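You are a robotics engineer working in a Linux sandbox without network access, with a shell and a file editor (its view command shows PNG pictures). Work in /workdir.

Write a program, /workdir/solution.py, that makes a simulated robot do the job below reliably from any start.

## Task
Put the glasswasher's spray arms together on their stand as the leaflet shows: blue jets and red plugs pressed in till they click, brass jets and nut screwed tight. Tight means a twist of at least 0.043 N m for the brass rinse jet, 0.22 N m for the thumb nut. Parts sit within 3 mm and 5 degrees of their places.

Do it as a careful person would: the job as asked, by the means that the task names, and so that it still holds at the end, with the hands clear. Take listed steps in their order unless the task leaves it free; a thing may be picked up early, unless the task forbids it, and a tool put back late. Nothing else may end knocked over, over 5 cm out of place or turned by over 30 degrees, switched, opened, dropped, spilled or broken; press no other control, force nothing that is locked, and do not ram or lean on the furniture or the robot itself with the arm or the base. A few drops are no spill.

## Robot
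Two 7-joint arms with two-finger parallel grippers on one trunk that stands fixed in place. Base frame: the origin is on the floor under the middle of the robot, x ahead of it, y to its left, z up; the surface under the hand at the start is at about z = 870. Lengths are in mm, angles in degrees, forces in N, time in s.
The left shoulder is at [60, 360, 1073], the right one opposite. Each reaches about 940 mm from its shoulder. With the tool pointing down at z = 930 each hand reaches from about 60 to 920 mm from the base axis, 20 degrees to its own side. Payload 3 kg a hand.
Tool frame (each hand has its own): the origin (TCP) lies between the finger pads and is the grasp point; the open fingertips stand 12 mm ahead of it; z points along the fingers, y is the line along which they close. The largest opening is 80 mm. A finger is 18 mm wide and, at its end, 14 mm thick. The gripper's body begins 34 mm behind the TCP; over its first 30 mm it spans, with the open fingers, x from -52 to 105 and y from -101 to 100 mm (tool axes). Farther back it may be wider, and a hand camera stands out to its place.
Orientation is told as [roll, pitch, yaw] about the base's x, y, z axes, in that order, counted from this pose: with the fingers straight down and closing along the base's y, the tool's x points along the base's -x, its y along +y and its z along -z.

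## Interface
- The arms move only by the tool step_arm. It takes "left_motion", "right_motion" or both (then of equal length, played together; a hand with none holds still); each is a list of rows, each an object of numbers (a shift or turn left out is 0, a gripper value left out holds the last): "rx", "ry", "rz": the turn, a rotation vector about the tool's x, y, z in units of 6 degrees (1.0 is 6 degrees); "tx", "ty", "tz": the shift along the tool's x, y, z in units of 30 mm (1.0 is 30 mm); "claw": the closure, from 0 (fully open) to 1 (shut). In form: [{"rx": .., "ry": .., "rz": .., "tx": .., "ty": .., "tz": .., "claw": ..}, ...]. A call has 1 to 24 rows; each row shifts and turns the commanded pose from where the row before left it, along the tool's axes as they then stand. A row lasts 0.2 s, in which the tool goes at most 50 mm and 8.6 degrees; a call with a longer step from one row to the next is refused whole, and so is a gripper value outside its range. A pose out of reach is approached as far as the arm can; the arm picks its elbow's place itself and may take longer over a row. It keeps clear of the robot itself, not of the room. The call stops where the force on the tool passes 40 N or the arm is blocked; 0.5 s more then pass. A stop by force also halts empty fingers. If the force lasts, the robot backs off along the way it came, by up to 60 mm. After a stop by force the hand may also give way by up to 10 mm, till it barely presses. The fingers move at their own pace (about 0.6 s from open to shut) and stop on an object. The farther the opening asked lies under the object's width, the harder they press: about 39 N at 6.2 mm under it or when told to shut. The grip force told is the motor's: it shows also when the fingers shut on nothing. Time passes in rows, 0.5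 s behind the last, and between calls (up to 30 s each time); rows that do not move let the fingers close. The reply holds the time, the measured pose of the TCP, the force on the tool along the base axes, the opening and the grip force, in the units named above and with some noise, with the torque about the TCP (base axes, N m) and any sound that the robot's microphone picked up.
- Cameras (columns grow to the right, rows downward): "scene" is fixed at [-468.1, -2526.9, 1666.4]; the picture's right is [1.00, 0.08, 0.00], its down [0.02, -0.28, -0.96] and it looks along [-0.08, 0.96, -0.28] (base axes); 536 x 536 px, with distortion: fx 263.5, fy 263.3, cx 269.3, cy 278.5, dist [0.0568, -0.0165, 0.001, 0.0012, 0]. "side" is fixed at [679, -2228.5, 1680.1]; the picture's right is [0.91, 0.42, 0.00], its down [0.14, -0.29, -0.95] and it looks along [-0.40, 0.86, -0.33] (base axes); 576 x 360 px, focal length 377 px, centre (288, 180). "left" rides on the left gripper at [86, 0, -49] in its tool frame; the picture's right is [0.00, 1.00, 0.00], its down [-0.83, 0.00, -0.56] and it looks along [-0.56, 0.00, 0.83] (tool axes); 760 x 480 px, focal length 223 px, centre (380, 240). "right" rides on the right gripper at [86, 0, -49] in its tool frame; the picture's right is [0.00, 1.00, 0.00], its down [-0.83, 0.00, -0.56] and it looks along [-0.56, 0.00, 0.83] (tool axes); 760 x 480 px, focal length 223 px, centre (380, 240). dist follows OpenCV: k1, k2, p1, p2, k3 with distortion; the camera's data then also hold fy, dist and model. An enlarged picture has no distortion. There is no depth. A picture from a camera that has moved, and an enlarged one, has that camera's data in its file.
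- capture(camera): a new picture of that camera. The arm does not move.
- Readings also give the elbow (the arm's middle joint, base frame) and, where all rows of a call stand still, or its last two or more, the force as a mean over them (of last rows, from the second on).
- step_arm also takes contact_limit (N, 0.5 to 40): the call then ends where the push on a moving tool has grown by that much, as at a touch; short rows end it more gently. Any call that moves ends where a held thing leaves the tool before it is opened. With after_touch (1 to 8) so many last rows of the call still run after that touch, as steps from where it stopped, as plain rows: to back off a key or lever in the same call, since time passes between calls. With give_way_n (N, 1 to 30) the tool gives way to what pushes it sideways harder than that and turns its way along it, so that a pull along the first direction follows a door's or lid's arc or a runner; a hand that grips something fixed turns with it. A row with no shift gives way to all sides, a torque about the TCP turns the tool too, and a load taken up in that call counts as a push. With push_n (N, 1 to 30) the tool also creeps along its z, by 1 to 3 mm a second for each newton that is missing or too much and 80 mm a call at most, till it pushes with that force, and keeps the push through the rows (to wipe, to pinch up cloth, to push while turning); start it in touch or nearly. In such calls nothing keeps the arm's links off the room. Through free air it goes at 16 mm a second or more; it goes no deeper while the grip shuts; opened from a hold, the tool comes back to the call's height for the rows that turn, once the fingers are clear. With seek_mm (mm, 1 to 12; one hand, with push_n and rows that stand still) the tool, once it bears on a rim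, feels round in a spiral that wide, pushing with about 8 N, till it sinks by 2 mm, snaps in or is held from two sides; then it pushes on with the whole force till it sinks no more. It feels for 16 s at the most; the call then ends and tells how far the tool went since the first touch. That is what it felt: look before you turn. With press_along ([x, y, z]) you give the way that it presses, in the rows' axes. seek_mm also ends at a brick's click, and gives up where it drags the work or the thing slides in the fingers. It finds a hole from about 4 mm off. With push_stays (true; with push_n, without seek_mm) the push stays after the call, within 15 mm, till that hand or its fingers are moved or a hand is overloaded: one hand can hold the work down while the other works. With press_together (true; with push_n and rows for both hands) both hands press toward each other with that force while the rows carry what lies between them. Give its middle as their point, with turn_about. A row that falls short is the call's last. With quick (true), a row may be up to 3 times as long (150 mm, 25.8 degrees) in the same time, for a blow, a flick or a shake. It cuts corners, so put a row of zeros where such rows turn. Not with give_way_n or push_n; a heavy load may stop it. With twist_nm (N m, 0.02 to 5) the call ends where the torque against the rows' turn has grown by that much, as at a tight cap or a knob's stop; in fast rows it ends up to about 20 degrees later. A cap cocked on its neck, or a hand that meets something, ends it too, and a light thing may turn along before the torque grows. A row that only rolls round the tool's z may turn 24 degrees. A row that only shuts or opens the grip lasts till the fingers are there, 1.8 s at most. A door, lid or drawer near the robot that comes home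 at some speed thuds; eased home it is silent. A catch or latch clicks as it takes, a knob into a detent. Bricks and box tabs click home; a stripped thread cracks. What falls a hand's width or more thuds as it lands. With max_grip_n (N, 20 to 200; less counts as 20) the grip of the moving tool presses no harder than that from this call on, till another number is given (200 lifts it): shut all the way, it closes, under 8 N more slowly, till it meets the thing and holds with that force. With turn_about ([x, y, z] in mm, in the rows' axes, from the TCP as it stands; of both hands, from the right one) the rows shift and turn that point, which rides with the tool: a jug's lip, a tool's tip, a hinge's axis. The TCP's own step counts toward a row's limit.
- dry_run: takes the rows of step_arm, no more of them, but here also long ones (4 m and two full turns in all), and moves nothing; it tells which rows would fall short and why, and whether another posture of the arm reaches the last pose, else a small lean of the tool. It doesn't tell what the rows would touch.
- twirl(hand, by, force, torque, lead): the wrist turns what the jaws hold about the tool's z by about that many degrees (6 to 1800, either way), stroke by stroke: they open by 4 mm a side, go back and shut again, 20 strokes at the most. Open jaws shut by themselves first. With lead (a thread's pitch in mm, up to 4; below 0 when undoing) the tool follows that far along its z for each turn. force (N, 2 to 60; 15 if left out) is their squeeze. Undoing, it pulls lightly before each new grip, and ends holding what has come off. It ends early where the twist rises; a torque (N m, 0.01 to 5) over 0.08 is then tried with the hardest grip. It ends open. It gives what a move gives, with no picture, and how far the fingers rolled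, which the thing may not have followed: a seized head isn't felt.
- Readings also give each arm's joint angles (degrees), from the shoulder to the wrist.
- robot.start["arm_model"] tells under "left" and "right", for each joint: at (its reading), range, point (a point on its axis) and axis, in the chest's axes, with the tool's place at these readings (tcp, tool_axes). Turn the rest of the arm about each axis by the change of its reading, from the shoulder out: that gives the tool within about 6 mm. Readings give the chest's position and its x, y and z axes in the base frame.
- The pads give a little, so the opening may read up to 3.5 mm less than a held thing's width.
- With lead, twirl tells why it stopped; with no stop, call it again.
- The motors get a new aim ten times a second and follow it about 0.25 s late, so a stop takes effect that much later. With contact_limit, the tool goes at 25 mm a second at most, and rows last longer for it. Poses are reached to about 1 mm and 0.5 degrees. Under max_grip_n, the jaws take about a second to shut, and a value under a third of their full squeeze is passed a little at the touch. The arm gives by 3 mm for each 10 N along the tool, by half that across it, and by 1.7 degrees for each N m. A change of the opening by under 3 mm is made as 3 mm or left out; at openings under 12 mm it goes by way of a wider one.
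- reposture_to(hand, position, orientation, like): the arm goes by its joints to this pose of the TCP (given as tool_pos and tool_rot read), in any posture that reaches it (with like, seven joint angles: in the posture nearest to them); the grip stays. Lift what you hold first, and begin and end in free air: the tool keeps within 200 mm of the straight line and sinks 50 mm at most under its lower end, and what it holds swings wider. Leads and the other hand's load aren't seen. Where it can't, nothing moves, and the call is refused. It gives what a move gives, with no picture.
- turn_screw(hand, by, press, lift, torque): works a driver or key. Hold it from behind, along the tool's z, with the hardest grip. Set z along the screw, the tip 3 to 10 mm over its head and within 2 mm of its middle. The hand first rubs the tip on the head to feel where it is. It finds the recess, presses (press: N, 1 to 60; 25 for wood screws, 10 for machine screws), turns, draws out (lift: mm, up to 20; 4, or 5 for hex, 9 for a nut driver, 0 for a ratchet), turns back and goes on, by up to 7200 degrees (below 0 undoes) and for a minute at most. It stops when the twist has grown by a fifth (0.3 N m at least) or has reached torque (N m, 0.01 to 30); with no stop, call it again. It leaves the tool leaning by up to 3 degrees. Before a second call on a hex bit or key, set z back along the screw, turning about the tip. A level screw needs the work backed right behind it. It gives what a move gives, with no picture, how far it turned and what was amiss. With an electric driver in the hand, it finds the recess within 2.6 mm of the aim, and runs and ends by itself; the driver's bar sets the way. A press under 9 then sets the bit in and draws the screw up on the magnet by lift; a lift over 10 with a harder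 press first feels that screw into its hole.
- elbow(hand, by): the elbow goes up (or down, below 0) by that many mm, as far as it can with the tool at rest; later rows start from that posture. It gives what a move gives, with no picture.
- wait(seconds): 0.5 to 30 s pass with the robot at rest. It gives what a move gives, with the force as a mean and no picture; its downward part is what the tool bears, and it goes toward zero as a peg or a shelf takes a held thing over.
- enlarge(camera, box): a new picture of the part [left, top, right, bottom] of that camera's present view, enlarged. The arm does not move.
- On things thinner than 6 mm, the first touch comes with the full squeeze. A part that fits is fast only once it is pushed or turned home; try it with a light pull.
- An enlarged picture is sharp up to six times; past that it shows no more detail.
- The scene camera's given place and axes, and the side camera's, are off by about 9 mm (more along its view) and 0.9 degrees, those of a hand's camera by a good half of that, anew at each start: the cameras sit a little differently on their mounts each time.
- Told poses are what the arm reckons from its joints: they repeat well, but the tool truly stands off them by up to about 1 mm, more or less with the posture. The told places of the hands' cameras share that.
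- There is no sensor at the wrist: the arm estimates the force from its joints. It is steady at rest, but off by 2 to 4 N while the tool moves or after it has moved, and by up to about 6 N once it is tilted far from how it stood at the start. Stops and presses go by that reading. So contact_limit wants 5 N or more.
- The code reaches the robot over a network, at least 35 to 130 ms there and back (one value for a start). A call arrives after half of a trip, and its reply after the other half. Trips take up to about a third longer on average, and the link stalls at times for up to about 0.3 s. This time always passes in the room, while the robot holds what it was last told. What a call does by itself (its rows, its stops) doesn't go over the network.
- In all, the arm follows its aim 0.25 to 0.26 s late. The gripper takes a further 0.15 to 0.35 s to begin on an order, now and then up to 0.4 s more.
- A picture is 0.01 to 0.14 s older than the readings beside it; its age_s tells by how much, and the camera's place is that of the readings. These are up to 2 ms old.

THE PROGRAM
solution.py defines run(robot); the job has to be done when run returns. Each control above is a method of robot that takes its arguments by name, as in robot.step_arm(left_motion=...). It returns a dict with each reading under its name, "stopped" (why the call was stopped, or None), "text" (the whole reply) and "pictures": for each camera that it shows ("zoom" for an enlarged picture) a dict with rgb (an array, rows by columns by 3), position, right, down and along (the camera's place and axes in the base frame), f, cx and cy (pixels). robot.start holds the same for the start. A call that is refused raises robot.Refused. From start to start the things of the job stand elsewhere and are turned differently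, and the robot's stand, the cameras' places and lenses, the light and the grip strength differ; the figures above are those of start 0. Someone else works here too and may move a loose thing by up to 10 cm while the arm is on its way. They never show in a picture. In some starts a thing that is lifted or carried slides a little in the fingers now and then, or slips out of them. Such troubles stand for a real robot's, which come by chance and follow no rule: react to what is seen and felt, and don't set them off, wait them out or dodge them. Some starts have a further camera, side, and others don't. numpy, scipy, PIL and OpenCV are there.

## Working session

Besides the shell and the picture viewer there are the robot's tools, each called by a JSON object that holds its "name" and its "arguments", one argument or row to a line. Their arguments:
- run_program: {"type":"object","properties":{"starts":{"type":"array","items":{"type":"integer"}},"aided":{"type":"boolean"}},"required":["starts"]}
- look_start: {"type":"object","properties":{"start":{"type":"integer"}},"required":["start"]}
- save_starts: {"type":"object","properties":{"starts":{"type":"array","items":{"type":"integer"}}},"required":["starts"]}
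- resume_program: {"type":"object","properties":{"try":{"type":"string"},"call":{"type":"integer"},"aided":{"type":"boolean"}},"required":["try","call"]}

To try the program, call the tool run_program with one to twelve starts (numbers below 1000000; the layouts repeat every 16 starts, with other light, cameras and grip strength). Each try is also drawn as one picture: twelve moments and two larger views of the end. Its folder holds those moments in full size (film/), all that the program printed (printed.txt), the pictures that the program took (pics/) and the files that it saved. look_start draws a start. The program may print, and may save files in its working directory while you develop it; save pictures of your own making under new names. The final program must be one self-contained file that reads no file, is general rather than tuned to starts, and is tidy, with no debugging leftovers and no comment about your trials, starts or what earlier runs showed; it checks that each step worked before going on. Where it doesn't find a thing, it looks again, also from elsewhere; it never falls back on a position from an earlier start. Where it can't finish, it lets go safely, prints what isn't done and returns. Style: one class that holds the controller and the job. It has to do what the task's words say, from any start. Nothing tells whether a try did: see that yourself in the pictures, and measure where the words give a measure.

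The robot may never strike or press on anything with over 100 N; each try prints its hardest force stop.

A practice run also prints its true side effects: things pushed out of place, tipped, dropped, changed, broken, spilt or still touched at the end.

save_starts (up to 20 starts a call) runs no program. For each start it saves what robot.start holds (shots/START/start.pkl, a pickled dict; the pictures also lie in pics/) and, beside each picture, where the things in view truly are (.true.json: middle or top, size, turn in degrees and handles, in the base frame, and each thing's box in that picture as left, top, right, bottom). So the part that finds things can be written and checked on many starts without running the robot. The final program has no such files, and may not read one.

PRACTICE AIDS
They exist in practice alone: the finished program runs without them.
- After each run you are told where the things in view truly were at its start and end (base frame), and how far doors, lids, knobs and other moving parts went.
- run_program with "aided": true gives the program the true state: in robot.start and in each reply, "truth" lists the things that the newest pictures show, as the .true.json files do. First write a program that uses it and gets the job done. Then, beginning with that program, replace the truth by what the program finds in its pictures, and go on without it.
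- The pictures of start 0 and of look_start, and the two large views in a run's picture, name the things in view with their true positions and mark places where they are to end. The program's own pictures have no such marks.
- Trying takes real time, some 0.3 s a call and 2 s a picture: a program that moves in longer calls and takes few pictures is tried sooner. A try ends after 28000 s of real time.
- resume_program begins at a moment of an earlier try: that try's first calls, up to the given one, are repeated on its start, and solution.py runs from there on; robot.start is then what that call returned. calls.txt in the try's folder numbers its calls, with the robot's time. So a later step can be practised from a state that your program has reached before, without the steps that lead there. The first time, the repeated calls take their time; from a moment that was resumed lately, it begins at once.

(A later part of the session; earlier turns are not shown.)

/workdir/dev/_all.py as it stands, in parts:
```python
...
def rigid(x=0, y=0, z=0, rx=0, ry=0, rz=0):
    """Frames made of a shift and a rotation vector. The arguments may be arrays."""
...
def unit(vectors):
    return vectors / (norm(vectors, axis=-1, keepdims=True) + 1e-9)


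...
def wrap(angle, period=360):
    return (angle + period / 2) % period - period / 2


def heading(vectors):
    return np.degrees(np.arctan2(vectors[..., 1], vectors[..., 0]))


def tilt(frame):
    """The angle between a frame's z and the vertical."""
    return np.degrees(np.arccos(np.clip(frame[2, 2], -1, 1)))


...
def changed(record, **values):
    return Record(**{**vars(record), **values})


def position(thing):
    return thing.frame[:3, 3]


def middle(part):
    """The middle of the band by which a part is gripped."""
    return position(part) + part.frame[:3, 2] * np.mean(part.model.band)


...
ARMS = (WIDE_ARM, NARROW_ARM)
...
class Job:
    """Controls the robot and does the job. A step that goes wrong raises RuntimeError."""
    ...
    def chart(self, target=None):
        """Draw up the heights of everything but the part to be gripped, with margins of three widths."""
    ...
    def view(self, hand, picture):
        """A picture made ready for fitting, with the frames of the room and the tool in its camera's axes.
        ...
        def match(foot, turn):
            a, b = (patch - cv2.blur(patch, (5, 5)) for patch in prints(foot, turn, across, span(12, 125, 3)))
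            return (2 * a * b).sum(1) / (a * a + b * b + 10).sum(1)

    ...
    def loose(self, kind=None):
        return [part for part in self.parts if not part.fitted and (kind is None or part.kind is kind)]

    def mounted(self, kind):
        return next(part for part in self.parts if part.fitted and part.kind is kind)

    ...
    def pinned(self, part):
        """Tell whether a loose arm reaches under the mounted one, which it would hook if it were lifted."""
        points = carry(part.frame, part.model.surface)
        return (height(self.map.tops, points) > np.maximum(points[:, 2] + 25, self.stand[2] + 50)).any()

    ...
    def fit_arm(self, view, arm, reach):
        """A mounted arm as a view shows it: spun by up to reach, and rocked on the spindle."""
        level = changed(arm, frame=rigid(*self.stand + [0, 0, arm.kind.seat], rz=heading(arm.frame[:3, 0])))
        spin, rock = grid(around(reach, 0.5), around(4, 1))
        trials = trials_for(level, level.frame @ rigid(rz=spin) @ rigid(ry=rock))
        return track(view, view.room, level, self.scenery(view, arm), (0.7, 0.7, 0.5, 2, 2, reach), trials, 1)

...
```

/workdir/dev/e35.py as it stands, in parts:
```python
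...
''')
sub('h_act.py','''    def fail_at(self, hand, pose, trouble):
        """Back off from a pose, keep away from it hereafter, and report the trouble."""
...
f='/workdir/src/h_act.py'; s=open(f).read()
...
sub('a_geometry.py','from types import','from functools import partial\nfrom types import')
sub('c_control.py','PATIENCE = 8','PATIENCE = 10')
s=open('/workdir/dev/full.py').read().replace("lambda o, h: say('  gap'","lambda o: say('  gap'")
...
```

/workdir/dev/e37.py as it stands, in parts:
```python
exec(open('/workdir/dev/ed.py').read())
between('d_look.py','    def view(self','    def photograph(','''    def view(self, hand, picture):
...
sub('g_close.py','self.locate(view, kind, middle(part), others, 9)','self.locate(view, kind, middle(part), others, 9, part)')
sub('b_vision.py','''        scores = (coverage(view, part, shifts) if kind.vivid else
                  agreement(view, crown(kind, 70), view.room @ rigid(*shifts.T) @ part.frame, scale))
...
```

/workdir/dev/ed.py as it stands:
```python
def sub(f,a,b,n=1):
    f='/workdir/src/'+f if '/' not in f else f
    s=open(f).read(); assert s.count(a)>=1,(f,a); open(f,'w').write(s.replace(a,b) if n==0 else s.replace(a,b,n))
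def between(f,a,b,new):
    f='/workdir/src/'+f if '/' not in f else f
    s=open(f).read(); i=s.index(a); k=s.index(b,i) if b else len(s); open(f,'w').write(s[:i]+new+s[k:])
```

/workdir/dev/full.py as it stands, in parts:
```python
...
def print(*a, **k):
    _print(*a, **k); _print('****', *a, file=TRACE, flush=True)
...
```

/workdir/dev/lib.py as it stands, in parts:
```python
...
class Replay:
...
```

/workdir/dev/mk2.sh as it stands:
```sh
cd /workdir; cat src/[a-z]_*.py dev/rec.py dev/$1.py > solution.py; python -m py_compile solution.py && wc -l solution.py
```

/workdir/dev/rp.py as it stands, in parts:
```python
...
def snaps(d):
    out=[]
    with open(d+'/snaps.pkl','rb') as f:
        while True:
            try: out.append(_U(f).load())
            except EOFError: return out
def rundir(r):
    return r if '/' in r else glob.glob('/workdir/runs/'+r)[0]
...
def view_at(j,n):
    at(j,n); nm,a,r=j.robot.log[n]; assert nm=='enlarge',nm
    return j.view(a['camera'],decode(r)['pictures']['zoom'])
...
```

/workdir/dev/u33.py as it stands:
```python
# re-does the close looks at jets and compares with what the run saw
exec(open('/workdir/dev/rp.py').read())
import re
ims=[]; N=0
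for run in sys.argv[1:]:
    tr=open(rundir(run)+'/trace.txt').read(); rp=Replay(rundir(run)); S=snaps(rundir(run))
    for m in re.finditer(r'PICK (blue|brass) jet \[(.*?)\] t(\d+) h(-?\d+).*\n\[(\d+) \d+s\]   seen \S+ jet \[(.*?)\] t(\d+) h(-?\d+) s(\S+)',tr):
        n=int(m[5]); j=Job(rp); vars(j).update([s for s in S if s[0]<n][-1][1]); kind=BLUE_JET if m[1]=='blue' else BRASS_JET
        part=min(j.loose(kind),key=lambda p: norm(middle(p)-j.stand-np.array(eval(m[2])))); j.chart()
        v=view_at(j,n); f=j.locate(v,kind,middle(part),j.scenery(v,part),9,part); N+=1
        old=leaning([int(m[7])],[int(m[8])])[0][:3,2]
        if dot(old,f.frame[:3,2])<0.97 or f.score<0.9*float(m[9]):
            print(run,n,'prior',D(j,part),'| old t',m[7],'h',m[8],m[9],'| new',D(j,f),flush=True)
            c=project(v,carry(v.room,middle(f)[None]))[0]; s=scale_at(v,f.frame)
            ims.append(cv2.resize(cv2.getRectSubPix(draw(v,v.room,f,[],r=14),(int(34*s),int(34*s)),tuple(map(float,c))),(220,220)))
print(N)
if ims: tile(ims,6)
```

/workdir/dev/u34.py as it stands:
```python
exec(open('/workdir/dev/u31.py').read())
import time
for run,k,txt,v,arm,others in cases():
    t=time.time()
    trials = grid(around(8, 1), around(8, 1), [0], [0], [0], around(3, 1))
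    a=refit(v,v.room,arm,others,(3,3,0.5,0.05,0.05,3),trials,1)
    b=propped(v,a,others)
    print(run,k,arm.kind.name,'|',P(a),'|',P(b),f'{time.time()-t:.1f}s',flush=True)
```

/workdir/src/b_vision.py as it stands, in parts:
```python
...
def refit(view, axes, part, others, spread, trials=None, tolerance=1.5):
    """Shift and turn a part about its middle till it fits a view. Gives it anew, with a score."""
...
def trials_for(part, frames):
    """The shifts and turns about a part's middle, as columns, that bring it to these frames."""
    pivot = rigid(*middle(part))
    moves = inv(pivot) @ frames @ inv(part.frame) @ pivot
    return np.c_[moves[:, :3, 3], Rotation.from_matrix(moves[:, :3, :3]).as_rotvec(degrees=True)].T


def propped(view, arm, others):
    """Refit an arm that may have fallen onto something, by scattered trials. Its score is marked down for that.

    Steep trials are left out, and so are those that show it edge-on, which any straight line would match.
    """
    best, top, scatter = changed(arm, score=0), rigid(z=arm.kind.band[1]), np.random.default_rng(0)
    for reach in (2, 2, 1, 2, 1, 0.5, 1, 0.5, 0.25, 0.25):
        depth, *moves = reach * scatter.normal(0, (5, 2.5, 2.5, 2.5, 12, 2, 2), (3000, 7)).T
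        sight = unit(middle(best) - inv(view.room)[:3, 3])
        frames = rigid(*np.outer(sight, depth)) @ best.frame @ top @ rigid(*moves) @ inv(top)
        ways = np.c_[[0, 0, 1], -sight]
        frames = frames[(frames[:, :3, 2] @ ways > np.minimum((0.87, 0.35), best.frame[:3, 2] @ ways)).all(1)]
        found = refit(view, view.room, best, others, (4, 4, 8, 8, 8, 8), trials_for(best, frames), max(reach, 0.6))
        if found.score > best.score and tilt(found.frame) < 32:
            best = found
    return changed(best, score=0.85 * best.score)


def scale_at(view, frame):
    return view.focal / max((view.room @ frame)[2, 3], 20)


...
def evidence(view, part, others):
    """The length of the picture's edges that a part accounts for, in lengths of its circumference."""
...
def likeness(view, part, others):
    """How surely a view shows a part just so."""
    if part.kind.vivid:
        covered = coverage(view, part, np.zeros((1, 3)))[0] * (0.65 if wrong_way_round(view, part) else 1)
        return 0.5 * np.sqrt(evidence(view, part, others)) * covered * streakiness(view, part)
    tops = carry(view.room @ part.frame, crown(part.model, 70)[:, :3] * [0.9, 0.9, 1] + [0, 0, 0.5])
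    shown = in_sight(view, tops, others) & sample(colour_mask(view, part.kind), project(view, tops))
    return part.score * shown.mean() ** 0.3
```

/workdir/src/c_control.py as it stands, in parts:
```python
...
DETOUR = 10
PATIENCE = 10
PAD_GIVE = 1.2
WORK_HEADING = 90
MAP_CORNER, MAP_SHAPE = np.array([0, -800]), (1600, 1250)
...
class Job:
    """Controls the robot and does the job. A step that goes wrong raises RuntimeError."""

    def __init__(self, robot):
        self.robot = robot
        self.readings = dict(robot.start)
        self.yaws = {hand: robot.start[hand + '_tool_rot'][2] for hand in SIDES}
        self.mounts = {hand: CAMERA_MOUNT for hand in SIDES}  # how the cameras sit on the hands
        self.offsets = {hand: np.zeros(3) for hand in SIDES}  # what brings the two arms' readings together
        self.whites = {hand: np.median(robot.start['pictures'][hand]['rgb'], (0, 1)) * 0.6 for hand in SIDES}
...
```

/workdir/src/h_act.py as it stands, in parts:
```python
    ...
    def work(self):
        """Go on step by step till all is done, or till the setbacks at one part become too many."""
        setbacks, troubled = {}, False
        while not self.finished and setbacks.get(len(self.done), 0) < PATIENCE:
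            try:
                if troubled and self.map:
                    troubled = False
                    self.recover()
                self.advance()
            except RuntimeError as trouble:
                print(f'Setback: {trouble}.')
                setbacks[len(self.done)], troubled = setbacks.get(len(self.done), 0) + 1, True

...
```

```bash
cd /workdir; export OMP_NUM_THREADS=1; python - <<'E'
exec(open('/workdir/dev/ed.py').read())
between('b_vision.py','def propped(','def scale_at(','''def propped(view, arm, others):
    """Refit an arm that may have fallen onto something, by scattered trials. Its score is marked down for that."""
    best, top, scatter, most = changed(arm, score=0), rigid(z=arm.kind.band[1]), np.random.default_rng(0), 0
    for reach in (2, 2, 1, 2, 1, 0.5, 1, 0.5, 0.25, 0.25):
        depth, *moves = reach * scatter.normal(0, (5, 2.5, 2.5, 2.5, 12, 2, 2), (3000, 7)).T
        sight = unit(middle(best) - inv(view.room)[:3, 3])
        frames = rigid(*np.outer(sight, depth)) @ best.frame @ top @ rigid(*moves) @ inv(top)
        frames = frames[frames[:, 2, 2] > min(0.87, best.frame[2, 2])]
        found = refit(view, view.room, best, others, (4, 4, 8, 8, 8, 8), trials_for(best, frames), max(reach, 0.6))
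        shown = evidence(view, found, others)
        if shown > most and tilt(found.frame) < 32:
            best, most = found, shown
    return changed(best, score=0.85 * best.score)


''')
E
timeout 550 python dev/u34.py
```

```text
030_start8 191 wide arm | [840.4  55.5 889.5] h89.9 l-0/-0 s0.65 | [844.   51.8 899.2] h98.0 l9/25 s0.38 1.1s
030_start8 217 wide arm | [805.5  -0.3 889.6] h93.7 l0/0 s0.47 | [805.4  -0.3 889.7] h93.7 l0/0 s0.42 1.2s
030_start8 245 wide arm | [805.6   0.5 889.8] h93.5 l-0/0 s0.64 | [805.8   0.5 889.9] h93.5 l-0/-1 s0.56 1.1s
030_start8 265 wide arm | [665.2 -22.6 889.9] h167.8 l0/0 s0.76 | [665.3 -22.7 889.6] h167.8 l-0/0 s0.65 1.2s
030_start8 295 wide arm | [675.1 -43.  893.9] h19.7 l1/-5 s0.32 | [676.3 -46.2 897.6] h20.3 l-1/-22 s0.59 1.1s
030_start8 381 wide arm | [674.6 -43.1 897.7] h20.5 l-1/-9 s0.35 | [676.1 -46.  897.5] h20.2 l-1/-22 s0.53 1.2s
030_start8 395 wide arm | [681.2 -36.7 896.7] h18.8 l-1/-16 s0.24 | [680.3 -30.1 889.8] h18.4 l0/-0 s0.58 1.2s
030_start8 413 wide arm | [ 484.2 -198.9  882.5] h45.9 l1/-1 s0.29 | [ 485.2 -194.8  881.3] h45.1 l0/-0 s0.44 1.2s
030_start8 498 wide arm | [ 485.1 -195.   881.5] h44.9 l0/0 s0.56 | [ 485.1 -194.9  881.3] h45.1 l0/0 s0.50 1.3s
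030_start8 1046 narrow arm | [ 840.1 -304.9  886.1] h90.0 l0/0 s0.66 | [ 840.1 -304.9  886.1] h90.0 l-0/-0 s0.56 1.0s
030_start9 97 wide arm | [739.9 155.4 889.5] h90.0 l-0/-0 s0.67 | [739.9 155.3 889.5] h90.2 l-0/-0 s0.56 1.2s
030_start9 121 wide arm | [740.5 155.4 889.6] h90.0 l-0/-0 s0.68 | [740.4 155.4 889.6] h90.0 l-0/0 s0.58 1.2s
030_start9 146 wide arm | [690.5  66.  900.5] h96.3 l2/-16 s0.56 | [691.4  65.9 901. ] h95.8 l2/-24 s0.66 1.1s
030_start9 224 wide arm | [381.4  40.8 882. ] h92.0 l0/0 s0.56 | [381.4  40.9 881.9] h92.0 l0/0 s0.47 1.3s
030_start9 837 narrow arm | [ 740.  -204.9  886.3] h90.0 l0/0 s0.70 | [ 739.9 -204.8  886.1] h89.9 l0/0 s0.60 1.2s
030_start9 892 narrow arm | [658.9 -90.6 896.7] h87.4 l1/3 s0.26 | [659.  -91.6 901.2] h88.8 l3/4 s0.63 1.1s
030_start9 921 narrow arm | [658.9 -92.4 901.6] h88.9 l2/4 s0.72 | [659.  -92.5 901.4] h88.9 l2/4 s0.61 1.0s
030_start10 106 wide arm | [842.5 148.3 889.4] h83.8 l-0/-0 s0.62 | [842.3 148.5 889.4] h83.9 l0/-0 s0.55 1.2s
030_start10 130 wide arm | [777.9  83.  900.8] h74.4 l-3/9 s0.58 | [778.   82.9 900.5] h74.5 l-3/9 s0.52 1.3s
030_start10 162 wide arm | [748.3  16.5 902.5] h85.5 l-1/1 s0.30 | [749.9  18.7 903.8] h85.7 l4/-2 s0.22 1.4s
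030_start10 193 wide arm | [748.7  15.6 904.5] h87.0 l-2/1 s0.48 | [748.7  15.4 904.3] h87.0 l-2/1 s0.42 1.4s
030_start10 233 wide arm | [749.9  15.8 904.7] h87.4 l-2/1 s0.70 | [750.   15.8 904.6] h87.5 l-2/1 s0.61 1.3s
030_start10 999 narrow arm | [ 840.2 -255.1  886.2] h89.9 l-0/-0 s0.56 | [ 840.2 -255.1  886.3] h89.9 l0/0 s0.47 1.0s
030_start10 1044 narrow arm | [809.4 -96.6 886.1] h95.7 l0/0 s0.76 | [809.3 -96.5 885.8] h95.6 l0/0 s0.65 1.1s
030_start11 142 wide arm | [790.1 105.5 889.1] h89.9 l-0/0 s0.64 | [790.1 105.4 889. ] h89.9 l-0/0 s0.56 1.2s
029_start32 87 wide arm | [846.  256.4 888.8] h98.6 l-0/0 s0.60 | [853.5 253.2 898.5] h106.7 l11/28 s0.51 1.1s
029_start32 451 narrow arm | [ 840.1 -154.8  886.1] h90.1 l-0/-0 s0.54 | [ 840.2 -154.8  886.1] h90.2 l0/-0 s0.45 1.0s
029_start34 78 wide arm | [790.5 155.1 889.8] h90.0 l-0/0 s0.68 | [790.5 155.1 889.8] h90.0 l-0/0 s0.58 1.3s
029_start34 101 wide arm | [759.7  71.5 889.5] h93.8 l-0/0 s0.35 | [758.3  75.8 894.1] h93.7 l1/11 s0.59 1.3s
029_start34 504 narrow arm | [ 793.3 -205.8  886.5] h88.0 l0/-0 s0.75 | [ 793.3 -205.7  886.3] h88.1 l0/-0 s0.63 1.0s
029_start35 141 wide arm | [831.9  61.  889.3] h89.3 l-0/0 s0.61 | [850.4  45.1 900.2] h104.4 l7/28 s0.64 1.3s
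029_start35 472 narrow arm | [ 840.  -255.2  885.7] h90.2 l-0/-0 s0.51 | [ 839.9 -255.3  885.8] h90.1 l-0/-0 s0.43 1.0s
029_start37 126 wide arm | [839.6 204.9 889.4] h89.9 l-0/0 s0.62 | [839.6 204.8 889.3] h89.9 l-0/0 s0.52 1.2s
029_start37 457 narrow arm | [ 845.7 -179.8  886.2] h86.7 l0/0 s0.51 | [ 845.8 -179.8  886.2] h86.6 l0/0 s0.45 1.0s
```

```bash
cd /workdir; export OMP_NUM_THREADS=1; python - <<'E'
exec(open('/workdir/dev/ed.py').read())
between('b_vision.py','def propped(','def scale_at(','''def propped(view, arm, others):
    """Refit an arm that may have fallen onto something, by scattered trials. Its score is marked down for that.

    Steep trials are left out, and so are those that show it edge-on, which any straight line would match.
    """
    best, most = changed(arm, score=0), evidence(view, arm, others)
    top, scatter = rigid(z=arm.kind.band[1]), np.random.default_rng(0)
    for reach in (2, 2, 1, 2, 1, 0.5, 1, 0.5, 0.25, 0.25):
        depth, *moves = reach * scatter.normal(0, (5, 2.5, 2.5, 2.5, 12, 2, 2), (3000, 7)).T
        sight = unit(middle(best) - inv(view.room)[:3, 3])
        frames = rigid(*np.outer(sight, depth)) @ best.frame @ top @ rigid(*moves) @ inv(top)
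        ways = np.c_[[0, 0, 1], -sight]
        frames = frames[(frames[:, :3, 2] @ ways > np.minimum((0.87, 0.35), best.frame[:3, 2] @ ways)).all(1)]
        found = refit(view, view.room, best, others, (4, 4, 8, 8, 8, 8), trials_for(best, frames), max(reach, 0.6))
        shown = evidence(view, found, others)
        if shown > most and tilt(found.frame) < 32:
            best, most = found, shown
    return changed(best, score=0.85 * best.score)


''')
E
timeout 550 python dev/u34.py
```

```text
030_start8 191 wide arm | [840.4  55.5 889.5] h89.9 l-0/-0 s0.65 | [840.4  55.5 889.6] h89.9 l-0/-0 s0.55 1.3s
030_start8 217 wide arm | [805.5  -0.3 889.6] h93.7 l0/0 s0.47 | [805.4  -0.3 889.7] h93.7 l0/0 s0.41 1.2s
030_start8 245 wide arm | [805.6   0.5 889.8] h93.5 l-0/0 s0.64 | [805.7   0.5 889.9] h93.5 l-0/-0 s0.56 1.2s
030_start8 265 wide arm | [665.2 -22.6 889.9] h167.8 l0/0 s0.76 | [665.3 -22.7 889.6] h167.8 l-0/0 s0.65 1.3s
030_start8 295 wide arm | [675.1 -43.  893.9] h19.7 l1/-5 s0.32 | [676.3 -46.2 897.6] h20.3 l-1/-22 s0.59 1.2s
030_start8 381 wide arm | [674.6 -43.1 897.7] h20.5 l-1/-9 s0.35 | [675.8 -46.1 897.8] h20.2 l-1/-22 s0.51 1.2s
030_start8 395 wide arm | [681.2 -36.7 896.7] h18.8 l-1/-16 s0.24 | [680.3 -30.1 889.8] h18.4 l0/-0 s0.58 1.2s
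030_start8 413 wide arm | [ 484.2 -198.9  882.5] h45.9 l1/-1 s0.29 | [ 485.2 -194.8  881.3] h45.1 l0/-0 s0.44 1.3s
030_start8 498 wide arm | [ 485.1 -195.   881.5] h44.9 l0/0 s0.56 | [ 485.1 -194.9  881.3] h45.1 l0/0 s0.50 1.2s
030_start8 1046 narrow arm | [ 840.1 -304.9  886.1] h90.0 l0/0 s0.66 | [ 840.1 -304.9  886.1] h90.0 l-0/-0 s0.56 1.0s
030_start9 97 wide arm | [739.9 155.4 889.5] h90.0 l-0/-0 s0.67 | [739.9 155.3 889.5] h90.2 l-0/-0 s0.56 1.3s
030_start9 121 wide arm | [740.5 155.4 889.6] h90.0 l-0/-0 s0.68 | [740.4 155.4 889.6] h90.0 l-0/0 s0.58 1.2s
030_start9 146 wide arm | [690.5  66.  900.5] h96.3 l2/-16 s0.56 | [691.4  65.9 901. ] h95.8 l2/-24 s0.66 1.1s
030_start9 224 wide arm | [381.4  40.8 882. ] h92.0 l0/0 s0.56 | [381.4  40.9 881.9] h92.0 l0/0 s0.47 1.2s
030_start9 837 narrow arm | [ 740.  -204.9  886.3] h90.0 l0/0 s0.70 | [ 739.9 -204.8  886.1] h89.9 l0/0 s0.60 1.0s
030_start9 892 narrow arm | [658.9 -90.6 896.7] h87.4 l1/3 s0.26 | [659.  -91.6 901.2] h88.8 l3/4 s0.63 1.1s
030_start9 921 narrow arm | [658.9 -92.4 901.6] h88.9 l2/4 s0.72 | [658.9 -92.4 901.6] h88.9 l2/4 s0.00 1.0s
030_start10 106 wide arm | [842.5 148.3 889.4] h83.8 l-0/-0 s0.62 | [842.3 148.5 889.4] h83.9 l0/-0 s0.55 1.4s
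030_start10 130 wide arm | [777.9  83.  900.8] h74.4 l-3/9 s0.58 | [778.   82.9 900.5] h74.5 l-3/9 s0.52 1.3s
030_start10 162 wide arm | [748.3  16.5 902.5] h85.5 l-1/1 s0.30 | [747.6  14.2 904.4] h87.3 l-2/2 s0.39 1.5s
030_start10 193 wide arm | [748.7  15.6 904.5] h87.0 l-2/1 s0.48 | [748.7  15.6 904.5] h87.0 l-2/1 s0.00 1.3s
030_start10 233 wide arm | [749.9  15.8 904.7] h87.4 l-2/1 s0.70 | [750.   15.8 904.6] h87.5 l-2/1 s0.61 1.2s
030_start10 999 narrow arm | [ 840.2 -255.1  886.2] h89.9 l-0/-0 s0.56 | [ 840.2 -254.5  885.9] h90.9 l1/-1 s0.51 1.1s
030_start10 1044 narrow arm | [809.4 -96.6 886.1] h95.7 l0/0 s0.76 | [809.3 -96.5 885.8] h95.6 l0/-0 s0.65 1.1s
030_start11 142 wide arm | [790.1 105.5 889.1] h89.9 l-0/0 s0.64 | [790.1 105.4 889. ] h89.9 l-0/0 s0.56 1.4s
029_start32 87 wide arm | [846.  256.4 888.8] h98.6 l-0/0 s0.60 | [846.  256.4 888.8] h98.6 l-0/0 s0.00 1.3s
029_start32 451 narrow arm | [ 840.1 -154.8  886.1] h90.1 l-0/-0 s0.54 | [ 840.  -154.3  885.7] h91.1 l1/-2 s0.46 1.0s
029_start34 78 wide arm | [790.5 155.1 889.8] h90.0 l-0/0 s0.68 | [790.5 155.1 889.8] h90.0 l-0/0 s0.58 1.3s
029_start34 101 wide arm | [759.7  71.5 889.5] h93.8 l-0/0 s0.35 | [758.3  75.8 894.1] h93.7 l1/11 s0.59 1.3s
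029_start34 504 narrow arm | [ 793.3 -205.8  886.5] h88.0 l0/-0 s0.75 | [ 793.3 -205.7  886.3] h88.1 l0/-0 s0.63 1.0s
029_start35 141 wide arm | [831.9  61.  889.3] h89.3 l-0/0 s0.61 | [831.9  61.  889.3] h89.2 l-0/-0 s0.53 1.3s
029_start35 472 narrow arm | [ 840.  -255.2  885.7] h90.2 l-0/-0 s0.51 | [ 839.9 -255.3  885.7] h90.1 l-0/-0 s0.43 1.0s
029_start37 126 wide arm | [839.6 204.9 889.4] h89.9 l-0/0 s0.62 | [839.6 204.8 889.3] h89.8 l-0/0 s0.52 1.3s
029_start37 457 narrow arm | [ 845.7 -179.8  886.2] h86.7 l0/0 s0.51 | [ 845.7 -179.4  885.9] h87.5 l0/-2 s0.46 1.2s
```

```bash
cd /workdir; export OMP_NUM_THREADS=1; sed -i 's/(0.65 if wrong_way_round/(0.5 if wrong_way_round/' src/b_vision.py; ls runs | tail -30; (timeout 570 python dev/u33.py 030_start10 030_start11 030_start8 030_start9 > /tmp/a.txt 2>&1; cp my/v.png my/v2.png) & (cd dev; timeout 570 python t19.py 0 1 2 3 4 5 6 7 8 9 10 11 12 13 14 15 > /tmp/b.txt 2>&1) ; wait; cat /tmp/a.txt /tmp/b.txt
```

```text
021_start7
022_start10
022_start11
022_start8
022_start9
023_start16
023_start17
023_start18
023_start19
023_start28
023_start29
023_start30
023_start31
024_start18
025_start18
026_start18
027_start18
028_start18
029_start32
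029_start33
029_start34
029_start35
029_start36
029_start37
029_start38
029_start39
030_start10
030_start11
030_start8
030_start9
030_start10 462 prior blue jet [-136.1, 38.8, 1.0] t137 h85 s0.40 | old t 45 h -95 0.51 | new blue jet [-135.9, 38.8, 1.0] t135 h85 s0.48
030_start10 550 prior blue jet [11.3, -47.2, 82.6] t0 h-4 s0.85 | old t 0 h -13 0.79 | new blue jet [12.2, -43.9, 80.1] t180 h-30 s0.45
030_start10 572 prior blue jet [-24.0, -163.2, 10.2] t44 h-114 s0.50 | old t 38 h -111 0.50 | new blue jet [-24.5, -163.6, 9.3] t142 h61 s0.29
030_start11 924 prior blue jet [23.9, 91.8, 8.6] t180 h17 s0.40 | old t 180 h 77 0.37 | new blue jet [23.6, 90.5, 11.2] t0 h-29 s0.36
030_start11 1059 prior blue jet [-167.3, 216.4, 1.1] t135 h84 s0.40 | old t 45 h -95 0.53 | new blue jet [-167.3, 216.3, 1.1] t135 h84 s0.45
030_start11 1259 prior blue jet [17.8, 76.2, 83.5] t1 h38 s0.40 | old t 0 h -78 0.33 | new blue jet [19.4, 71.9, 80.9] t180 h93 s0.20
030_start11 1360 prior blue jet [21.2, 64.5, 83.2] t0 h-27 s0.38 | old t 0 h 56 0.83 | new blue jet [23.7, 70.5, 80.8] t180 h-100 s0.50
77
0 74s missing [] odd [('thumb nut', 1, [75.0, -329.0, 12.0]), ('green sleeve', 0, [6.0, -190.0, 11.0]), ('blue jet', 114, [-98.0, 196.0, 1.0])] min (1.2, 'blue jet') rest [('thumb nut', 0.79), ('blue jet', 0.49)]
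1 71s missing [] odd [('thumb nut', 1, [3.0, -316.0, 12.0]), ('green sleeve', 0, [4.0, -191.0, 11.0])] min (1.2, 'blue jet') rest [('white ring', 1.2), ('washer', 0.72)]
2 81s missing [] odd [('thumb nut', 0, [133.0, -407.0, 4.0]), ('green sleeve', 1, [-11.0, -183.0, 11.0])] min (1.47, 'green sleeve') rest [('washer', 0.84), ('thumb nut', 0.69)]
3 63s missing [] odd [('green sleeve', 0, [22.0, -177.0, 11.0]), ('thumb nut', 41, [92.0, -369.0, 8.0])] min (1.18, 'thumb nut') rest [('brass jet', 2.48), ('brass jet', 2.44)]
4 66s missing [] odd [('green sleeve', 1, [4.0, -190.0, 11.0]), ('thumb nut', 2, [-83.0, -313.0, 12.0])] min (1.2, 'blue jet') rest [('blue jet', 0.58), ('thumb nut', 0.58)]
5 73s missing [] odd [('thumb nut', 1, [6.0, -316.0, 12.0]), ('green sleeve', 0, [7.0, -191.0, 11.0])] min (1.54, 'washer') rest [('white ring', 1.2), ('thumb nut', 0.74)]
6 59s missing [] odd [('thumb nut', 1, [5.0, -314.0, 12.0]), ('green sleeve', 1, [12.0, -195.0, 11.0])] min (1.38, 'narrow arm') rest [('washer', 0.84), ('washer', 0.68)]
```

```bash
cd /workdir; export OMP_NUM_THREADS=1; cat > dev/u36.py <<'E'
exec(open('/workdir/dev/rp.py').read())
for run in ['030_start9']+[f'029_start{n}' for n in range(32,40)]:
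    S=snaps(rundir(run)); rp=Replay(rundir(run)); out=[]; last=None
    for n,st in S:
        j=Job(rp); vars(j).update(st)
        if j.stand is None or not j.calibrated: continue
        key=tuple((p.kind.name,*position(p).round(0)) for p in j.parts if p.kind in ARMS),len(j.done)>1
        if key==last: continue
        last=key
        for p in j.loose():
            if p.kind in ARMS:
                j.chart(p); out.append((n,p.kind.name[0],int(j.pinned(p))))
    print(run,[o for o in out if o[2]],len(out),flush=True)
E
cat > dev/u37.py <<'E'
# replays the last part of a run with the present code (inspect, arrange)
exec(open('/workdir/dev/rp.py').read())
for run in sys.argv[1:]:
    S=snaps(rundir(run)); rp=Replay(rundir(run)); worst=0; N=0
    for n,st in S[::3]:
        j=Job(rp); vars(j).update(st)
        if not (j.pending and j.pending.socket): continue
        k=next(i for i in range(n+1,len(rp.log)) if rp.log[i][0]=='enlarge')
        j.chart(); v=view_at(j,k); arm=j.mounted(j.pending.kind.arm); f=j.fit_arm(v,arm,8); N+=1
        print(run,k,arm.kind.name,f'{f.score:.2f}',(position(f)-position(arm)).round(1),round(float(wrap(heading(f.frame[:3,0])-heading(arm.frame[:3,0]))),1),round(float(tilt(f.frame)),1))
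E
(timeout 570 python dev/u33.py 029_start3{2,3,4,5,6,7,8,9} > /tmp/a.txt 2>&1) & (timeout 300 python dev/u36.py > /tmp/b.txt 2>&1;  timeout 250 python dev/u37.py 029_start33 029_start36 >> /tmp/b.txt 2>&1) ; wait; cat /tmp/a.txt /tmp/b.txt
```

```text
143
030_start9 [(888, 'n', 1), (917, 'n', 1)] 36
029_start32 [] 14
029_start33 [] 19
029_start34 [] 24
029_start35 [] 14
029_start36 [] 16
029_start37 [] 17
029_start38 [] 12
029_start39 [] 15
029_start33 312 wide arm 0.71 [-0.2 -0.1  0.1] -0.0 0.1
029_start33 342 wide arm 0.74 [-0.2 -0.4 -0.4] 0.0 0.4
029_start33 372 wide arm 0.73 [-0.4  0.  -0.4] 0.6 0.3
029_start33 437 narrow arm 0.67 [-0.2 -0.2 -0. ] -0.1 0.2
029_start36 174 wide arm 0.66 [-0.4  0.2  0.3] -0.4 0.3
029_start36 207 wide arm 0.65 [-0.1 -0.2  0.4] 0.2 0.6
029_start36 378 wide arm 0.69 [-0.1  0.2 -0.1] -0.2 0.2
```

```bash
cd /workdir; export OMP_NUM_THREADS=1; python - <<'E'
exec(open('/workdir/dev/ed.py').read())
sub('c_control.py','''A step that goes wrong raises RuntimeError."""''','''A step that goes wrong raises one of SETBACKS."""''')
sub('c_control.py','''PATIENCE = 10
''','''PATIENCE = 10
SETBACKS = RuntimeError, ValueError
''')
sub('h_act.py','except RuntimeError as trouble','except SETBACKS as trouble',0)
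E
cat src/[a-z]_*.py > /tmp/all.py; python dev/lint.py; awk 'length>120' /tmp/all.py; cat dev/full.py; cat dev/rec.py
```

```text
unused method __init__
unused global run
T0 = time.time()
_print = print
TRACE = None
RESUME = None
TWEAK = ''
def print(*a, **k):
    _print(*a, **k); _print('****', *a, file=TRACE, flush=True)
def watch(j):
    def rel(p): return np.r_[np.array(p[:3]) - j.stand, p[3:]].round(1).tolist()
    def say(*a): _print(f"[{j.robot.n} {j.readings['time_s']:.0f}s]", *a, file=TRACE, flush=True)
    def wrap_method(name, before=None, after=None):
        f = getattr(j, name)
        def g(*a, **k):
            if before: before(*a, **k)
            o = f(*a, **k)
            if after: after(o, *a, **k)
            return o
        setattr(j, name, g)
    D = lambda p: f'{p.kind.name} {rel(middle(p))} t{tilt(p.frame):.0f} h{heading(p.frame[:3, 2 * (p.kind not in ARMS)]):.0f} s{p.score:.2f}'
    wrap_method('pick', lambda g: say('PICK', D(g.part), g.hand, rel(g.pose), f'o{g.opening:.0f} c{g.cost:.0f}'), lambda o, g: say('  got', rel(j.pose(g.hand)), f'w{j.held.width:.1f}', j.held.square))
    wrap_method('look_at_loose', None, lambda o, *a: say('  seen', D(o)))
    H = lambda: f'{position(j.held).round(1).tolist()} p{upright_pitch(j.held):.1f} y{np.degrees(j.held.frame[1, 2]):.1f}'
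    def held_before(): j._h = H()
    wrap_method('look_at_held', held_before, lambda o: say('  held', j._h, '->', H(), f's{LAST[0]:.2f}'))
    wrap_method('put_in', lambda p: say('IN', p.socket, rel(p.pose), f'lack{p.lack:.1f}'))
    wrap_method('put_down', lambda: say('DOWN'))
    wrap_method('look_at_seat', None, lambda o, h, k, s: say('  seat', rel(o[1][:3, 3]), f't{tilt(o[1]):.1f} h{heading(o[1][:3, 0]):.1f} s{LAST[0]:.2f}'))
    wrap_method('lower', None, lambda o, h, g, *a: say('  lower', f'{o:.1f}', np.round(j.pose(h) - g, 1)[:2].tolist(), j.readings[h + '_force'], 'STOP' if j.readings['stopped'] else ''))
    wrap_method('measure_gap', None, lambda o: say('  gap', f'{o:.2f} t{tilt(j.pending.frame):.1f} s{LAST[0]:.2f}'))
    wrap_method('press', None, lambda o, *a: say('  press', a[0], o))
    wrap_method('screw', None, lambda o, *a: say('  screw', a[0], o))
    wrap_method('turn_arm', lambda p: say('TURN', p.arm.kind.name, p.hand, rel(p.arc[0]), '->', rel(p.arc[-1])))
    wrap_method('uncover', lambda k: say('UNCOVER', k.name, [D(p) for p in j.loose(k)]))
    wrap_method('in_the_way', None, lambda o: say('in the way', [D(p) for p in o]))
    wrap_method('inspect', None, lambda o: say('  inspect', (j.stand - j.bench).round(1), [f'{heading(j.mounted(k).frame[:3, 0]):.1f}/{tilt(j.mounted(k).frame):.1f}' for k in ARMS if k in j.done], f's{LAST[0]:.2f}'))
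    wrap_method('survey', None, lambda o, *a: say('SURVEY', j.stand.round(1), 'missing', [k.name for k in LEAFLET_ORDER if len(j.loose(k)) < j.to_find(k)]))
    wrap_method('glance_at_arm', None, lambda o: say('  glance', f'h{heading(o.frame[:3, 0]):.2f} t{tilt(o.frame):.1f} s{o.score:.2f}'))
    wrap_method('unwind', lambda h: say('  unwind', h))
    def cmd(o, name, **k):
        if name == 'twirl': say('  twirl', o.get('fingers rolled'), o.get('strokes'), o['stopped'], o.get('heard', ''))
        elif o.get('heard') and 'snap' not in str(o['heard']) or o.get('stopped') and 'contact_limit' not in k: say('  !!', name, o.get('heard'), o.get('stopped'))
    wrap_method('command', None, cmd)
    def snap(*a):
        pickle.dump((j.robot.n, {k: v for k, v in vars(j).items() if k in STATE}), SNAPS); SNAPS.flush()
    wrap_method('advance', snap)
STATE = 'yaws offsets mounts whites bench stand leaflet calibrated finished parts held pending done lifted dead_ends phantoms'.split()
LAST = [0]; _refit = refit; _track = track
def track(*a, **k):
    o = _track(*a, **k); LAST[0] = o.score; return o
def refit(*a, **k):
    o = _refit(*a, **k); LAST[0] = o.score; return o
class _P(pickle.Pickler):
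    def persistent_id(s, o):
        return next((k.name for k in LEAFLET_ORDER if k is o), None) if isinstance(o, Record) else None
def run(robot):
    global SNAPS, TRACE
    TRACE = open('trace.txt', 'w')
    SNAPS = open('snaps.pkl', 'wb')
    import io
    def dump(o, f):
        if f is SNAPS: _P(f).dump(o)
        else: _dump(o, f)
    _dump = pickle.dump; pickle.dump = dump
    rec = Recorder(robot)
    if RESUME:
        import base64, zlib
        class U(pickle.Unpickler):
            def persistent_load(s, name): return next(k for k in LEAFLET_ORDER if k.name == name)
        start, readings, state = U(io.BytesIO(zlib.decompress(base64.b64decode(RESUME)))).load()
        for p in start['pictures'].values(): p['rgb'] = np.full((480, 760, 3), 100, np.uint8)
        rec.start = start; j = Job(rec); vars(j).update(state); j.readings.update(readings); j.readings.update(robot.start)
        for p in j.parts:
            if not hasattr(p, 'fast'): p.fast = False
            if p.fitted and p.kind in ARMS:
                p.model = p.kind
                for s in p.filled: p.model = with_insert(p.model, next(k for k in LEAFLET_ORDER if k.arm is p.kind and abs(s) in k.radii), s)
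        j.chart(); exec(TWEAK)
    else: j = Job(rec)
    watch(j)
    try: j.run()
    except Exception: traceback.print_exc(file=__import__('sys').stdout)
    print('time', j.readings['time_s'], 'real', round(time.time() - T0), 'calls', j.robot.n)


import pickle, time, traceback
np.set_printoptions(precision=2, suppress=True, linewidth=170)
class Recorder:
    def __init__(s, robot):
        s.r = robot; s.start = robot.start; s.Refused = robot.Refused; s.f = open('log.pkl', 'wb'); s.n = 0; s.put('start', {}, robot.start)
    def put(s, name, args, reply):
        r = {k: v for k, v in reply.items() if k != 'pictures'}
        if name in ('start', 'enlarge', 'capture'):
            r['pictures'] = {c: {**p, 'rgb': cv2.imencode('.png', p['rgb'], [cv2.IMWRITE_PNG_COMPRESSION, 1])[1]} for c, p in reply['pictures'].items() if c in ('left', 'right', 'zoom')}
        pickle.dump((name, args, r), s.f); s.f.flush()
    def __getattr__(s, name):
        def call(**k):
            s.n += 1
            try: o = getattr(s.r, name)(**k)
            except s.Refused as e:
                s.put('refused', k, {'text': str(e)}); raise
            s.put(name, k, o); return o
        return call
```

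```bash
cd /workdir; rm -rf my/src_run031; cp -r src my/src_run031; sh dev/mk2.sh full; df -h . | tail -1; du -sh runs
```

```text
1939 solution.py
/dev/vda        252G   15G   67G  18% /
13G	runs
```

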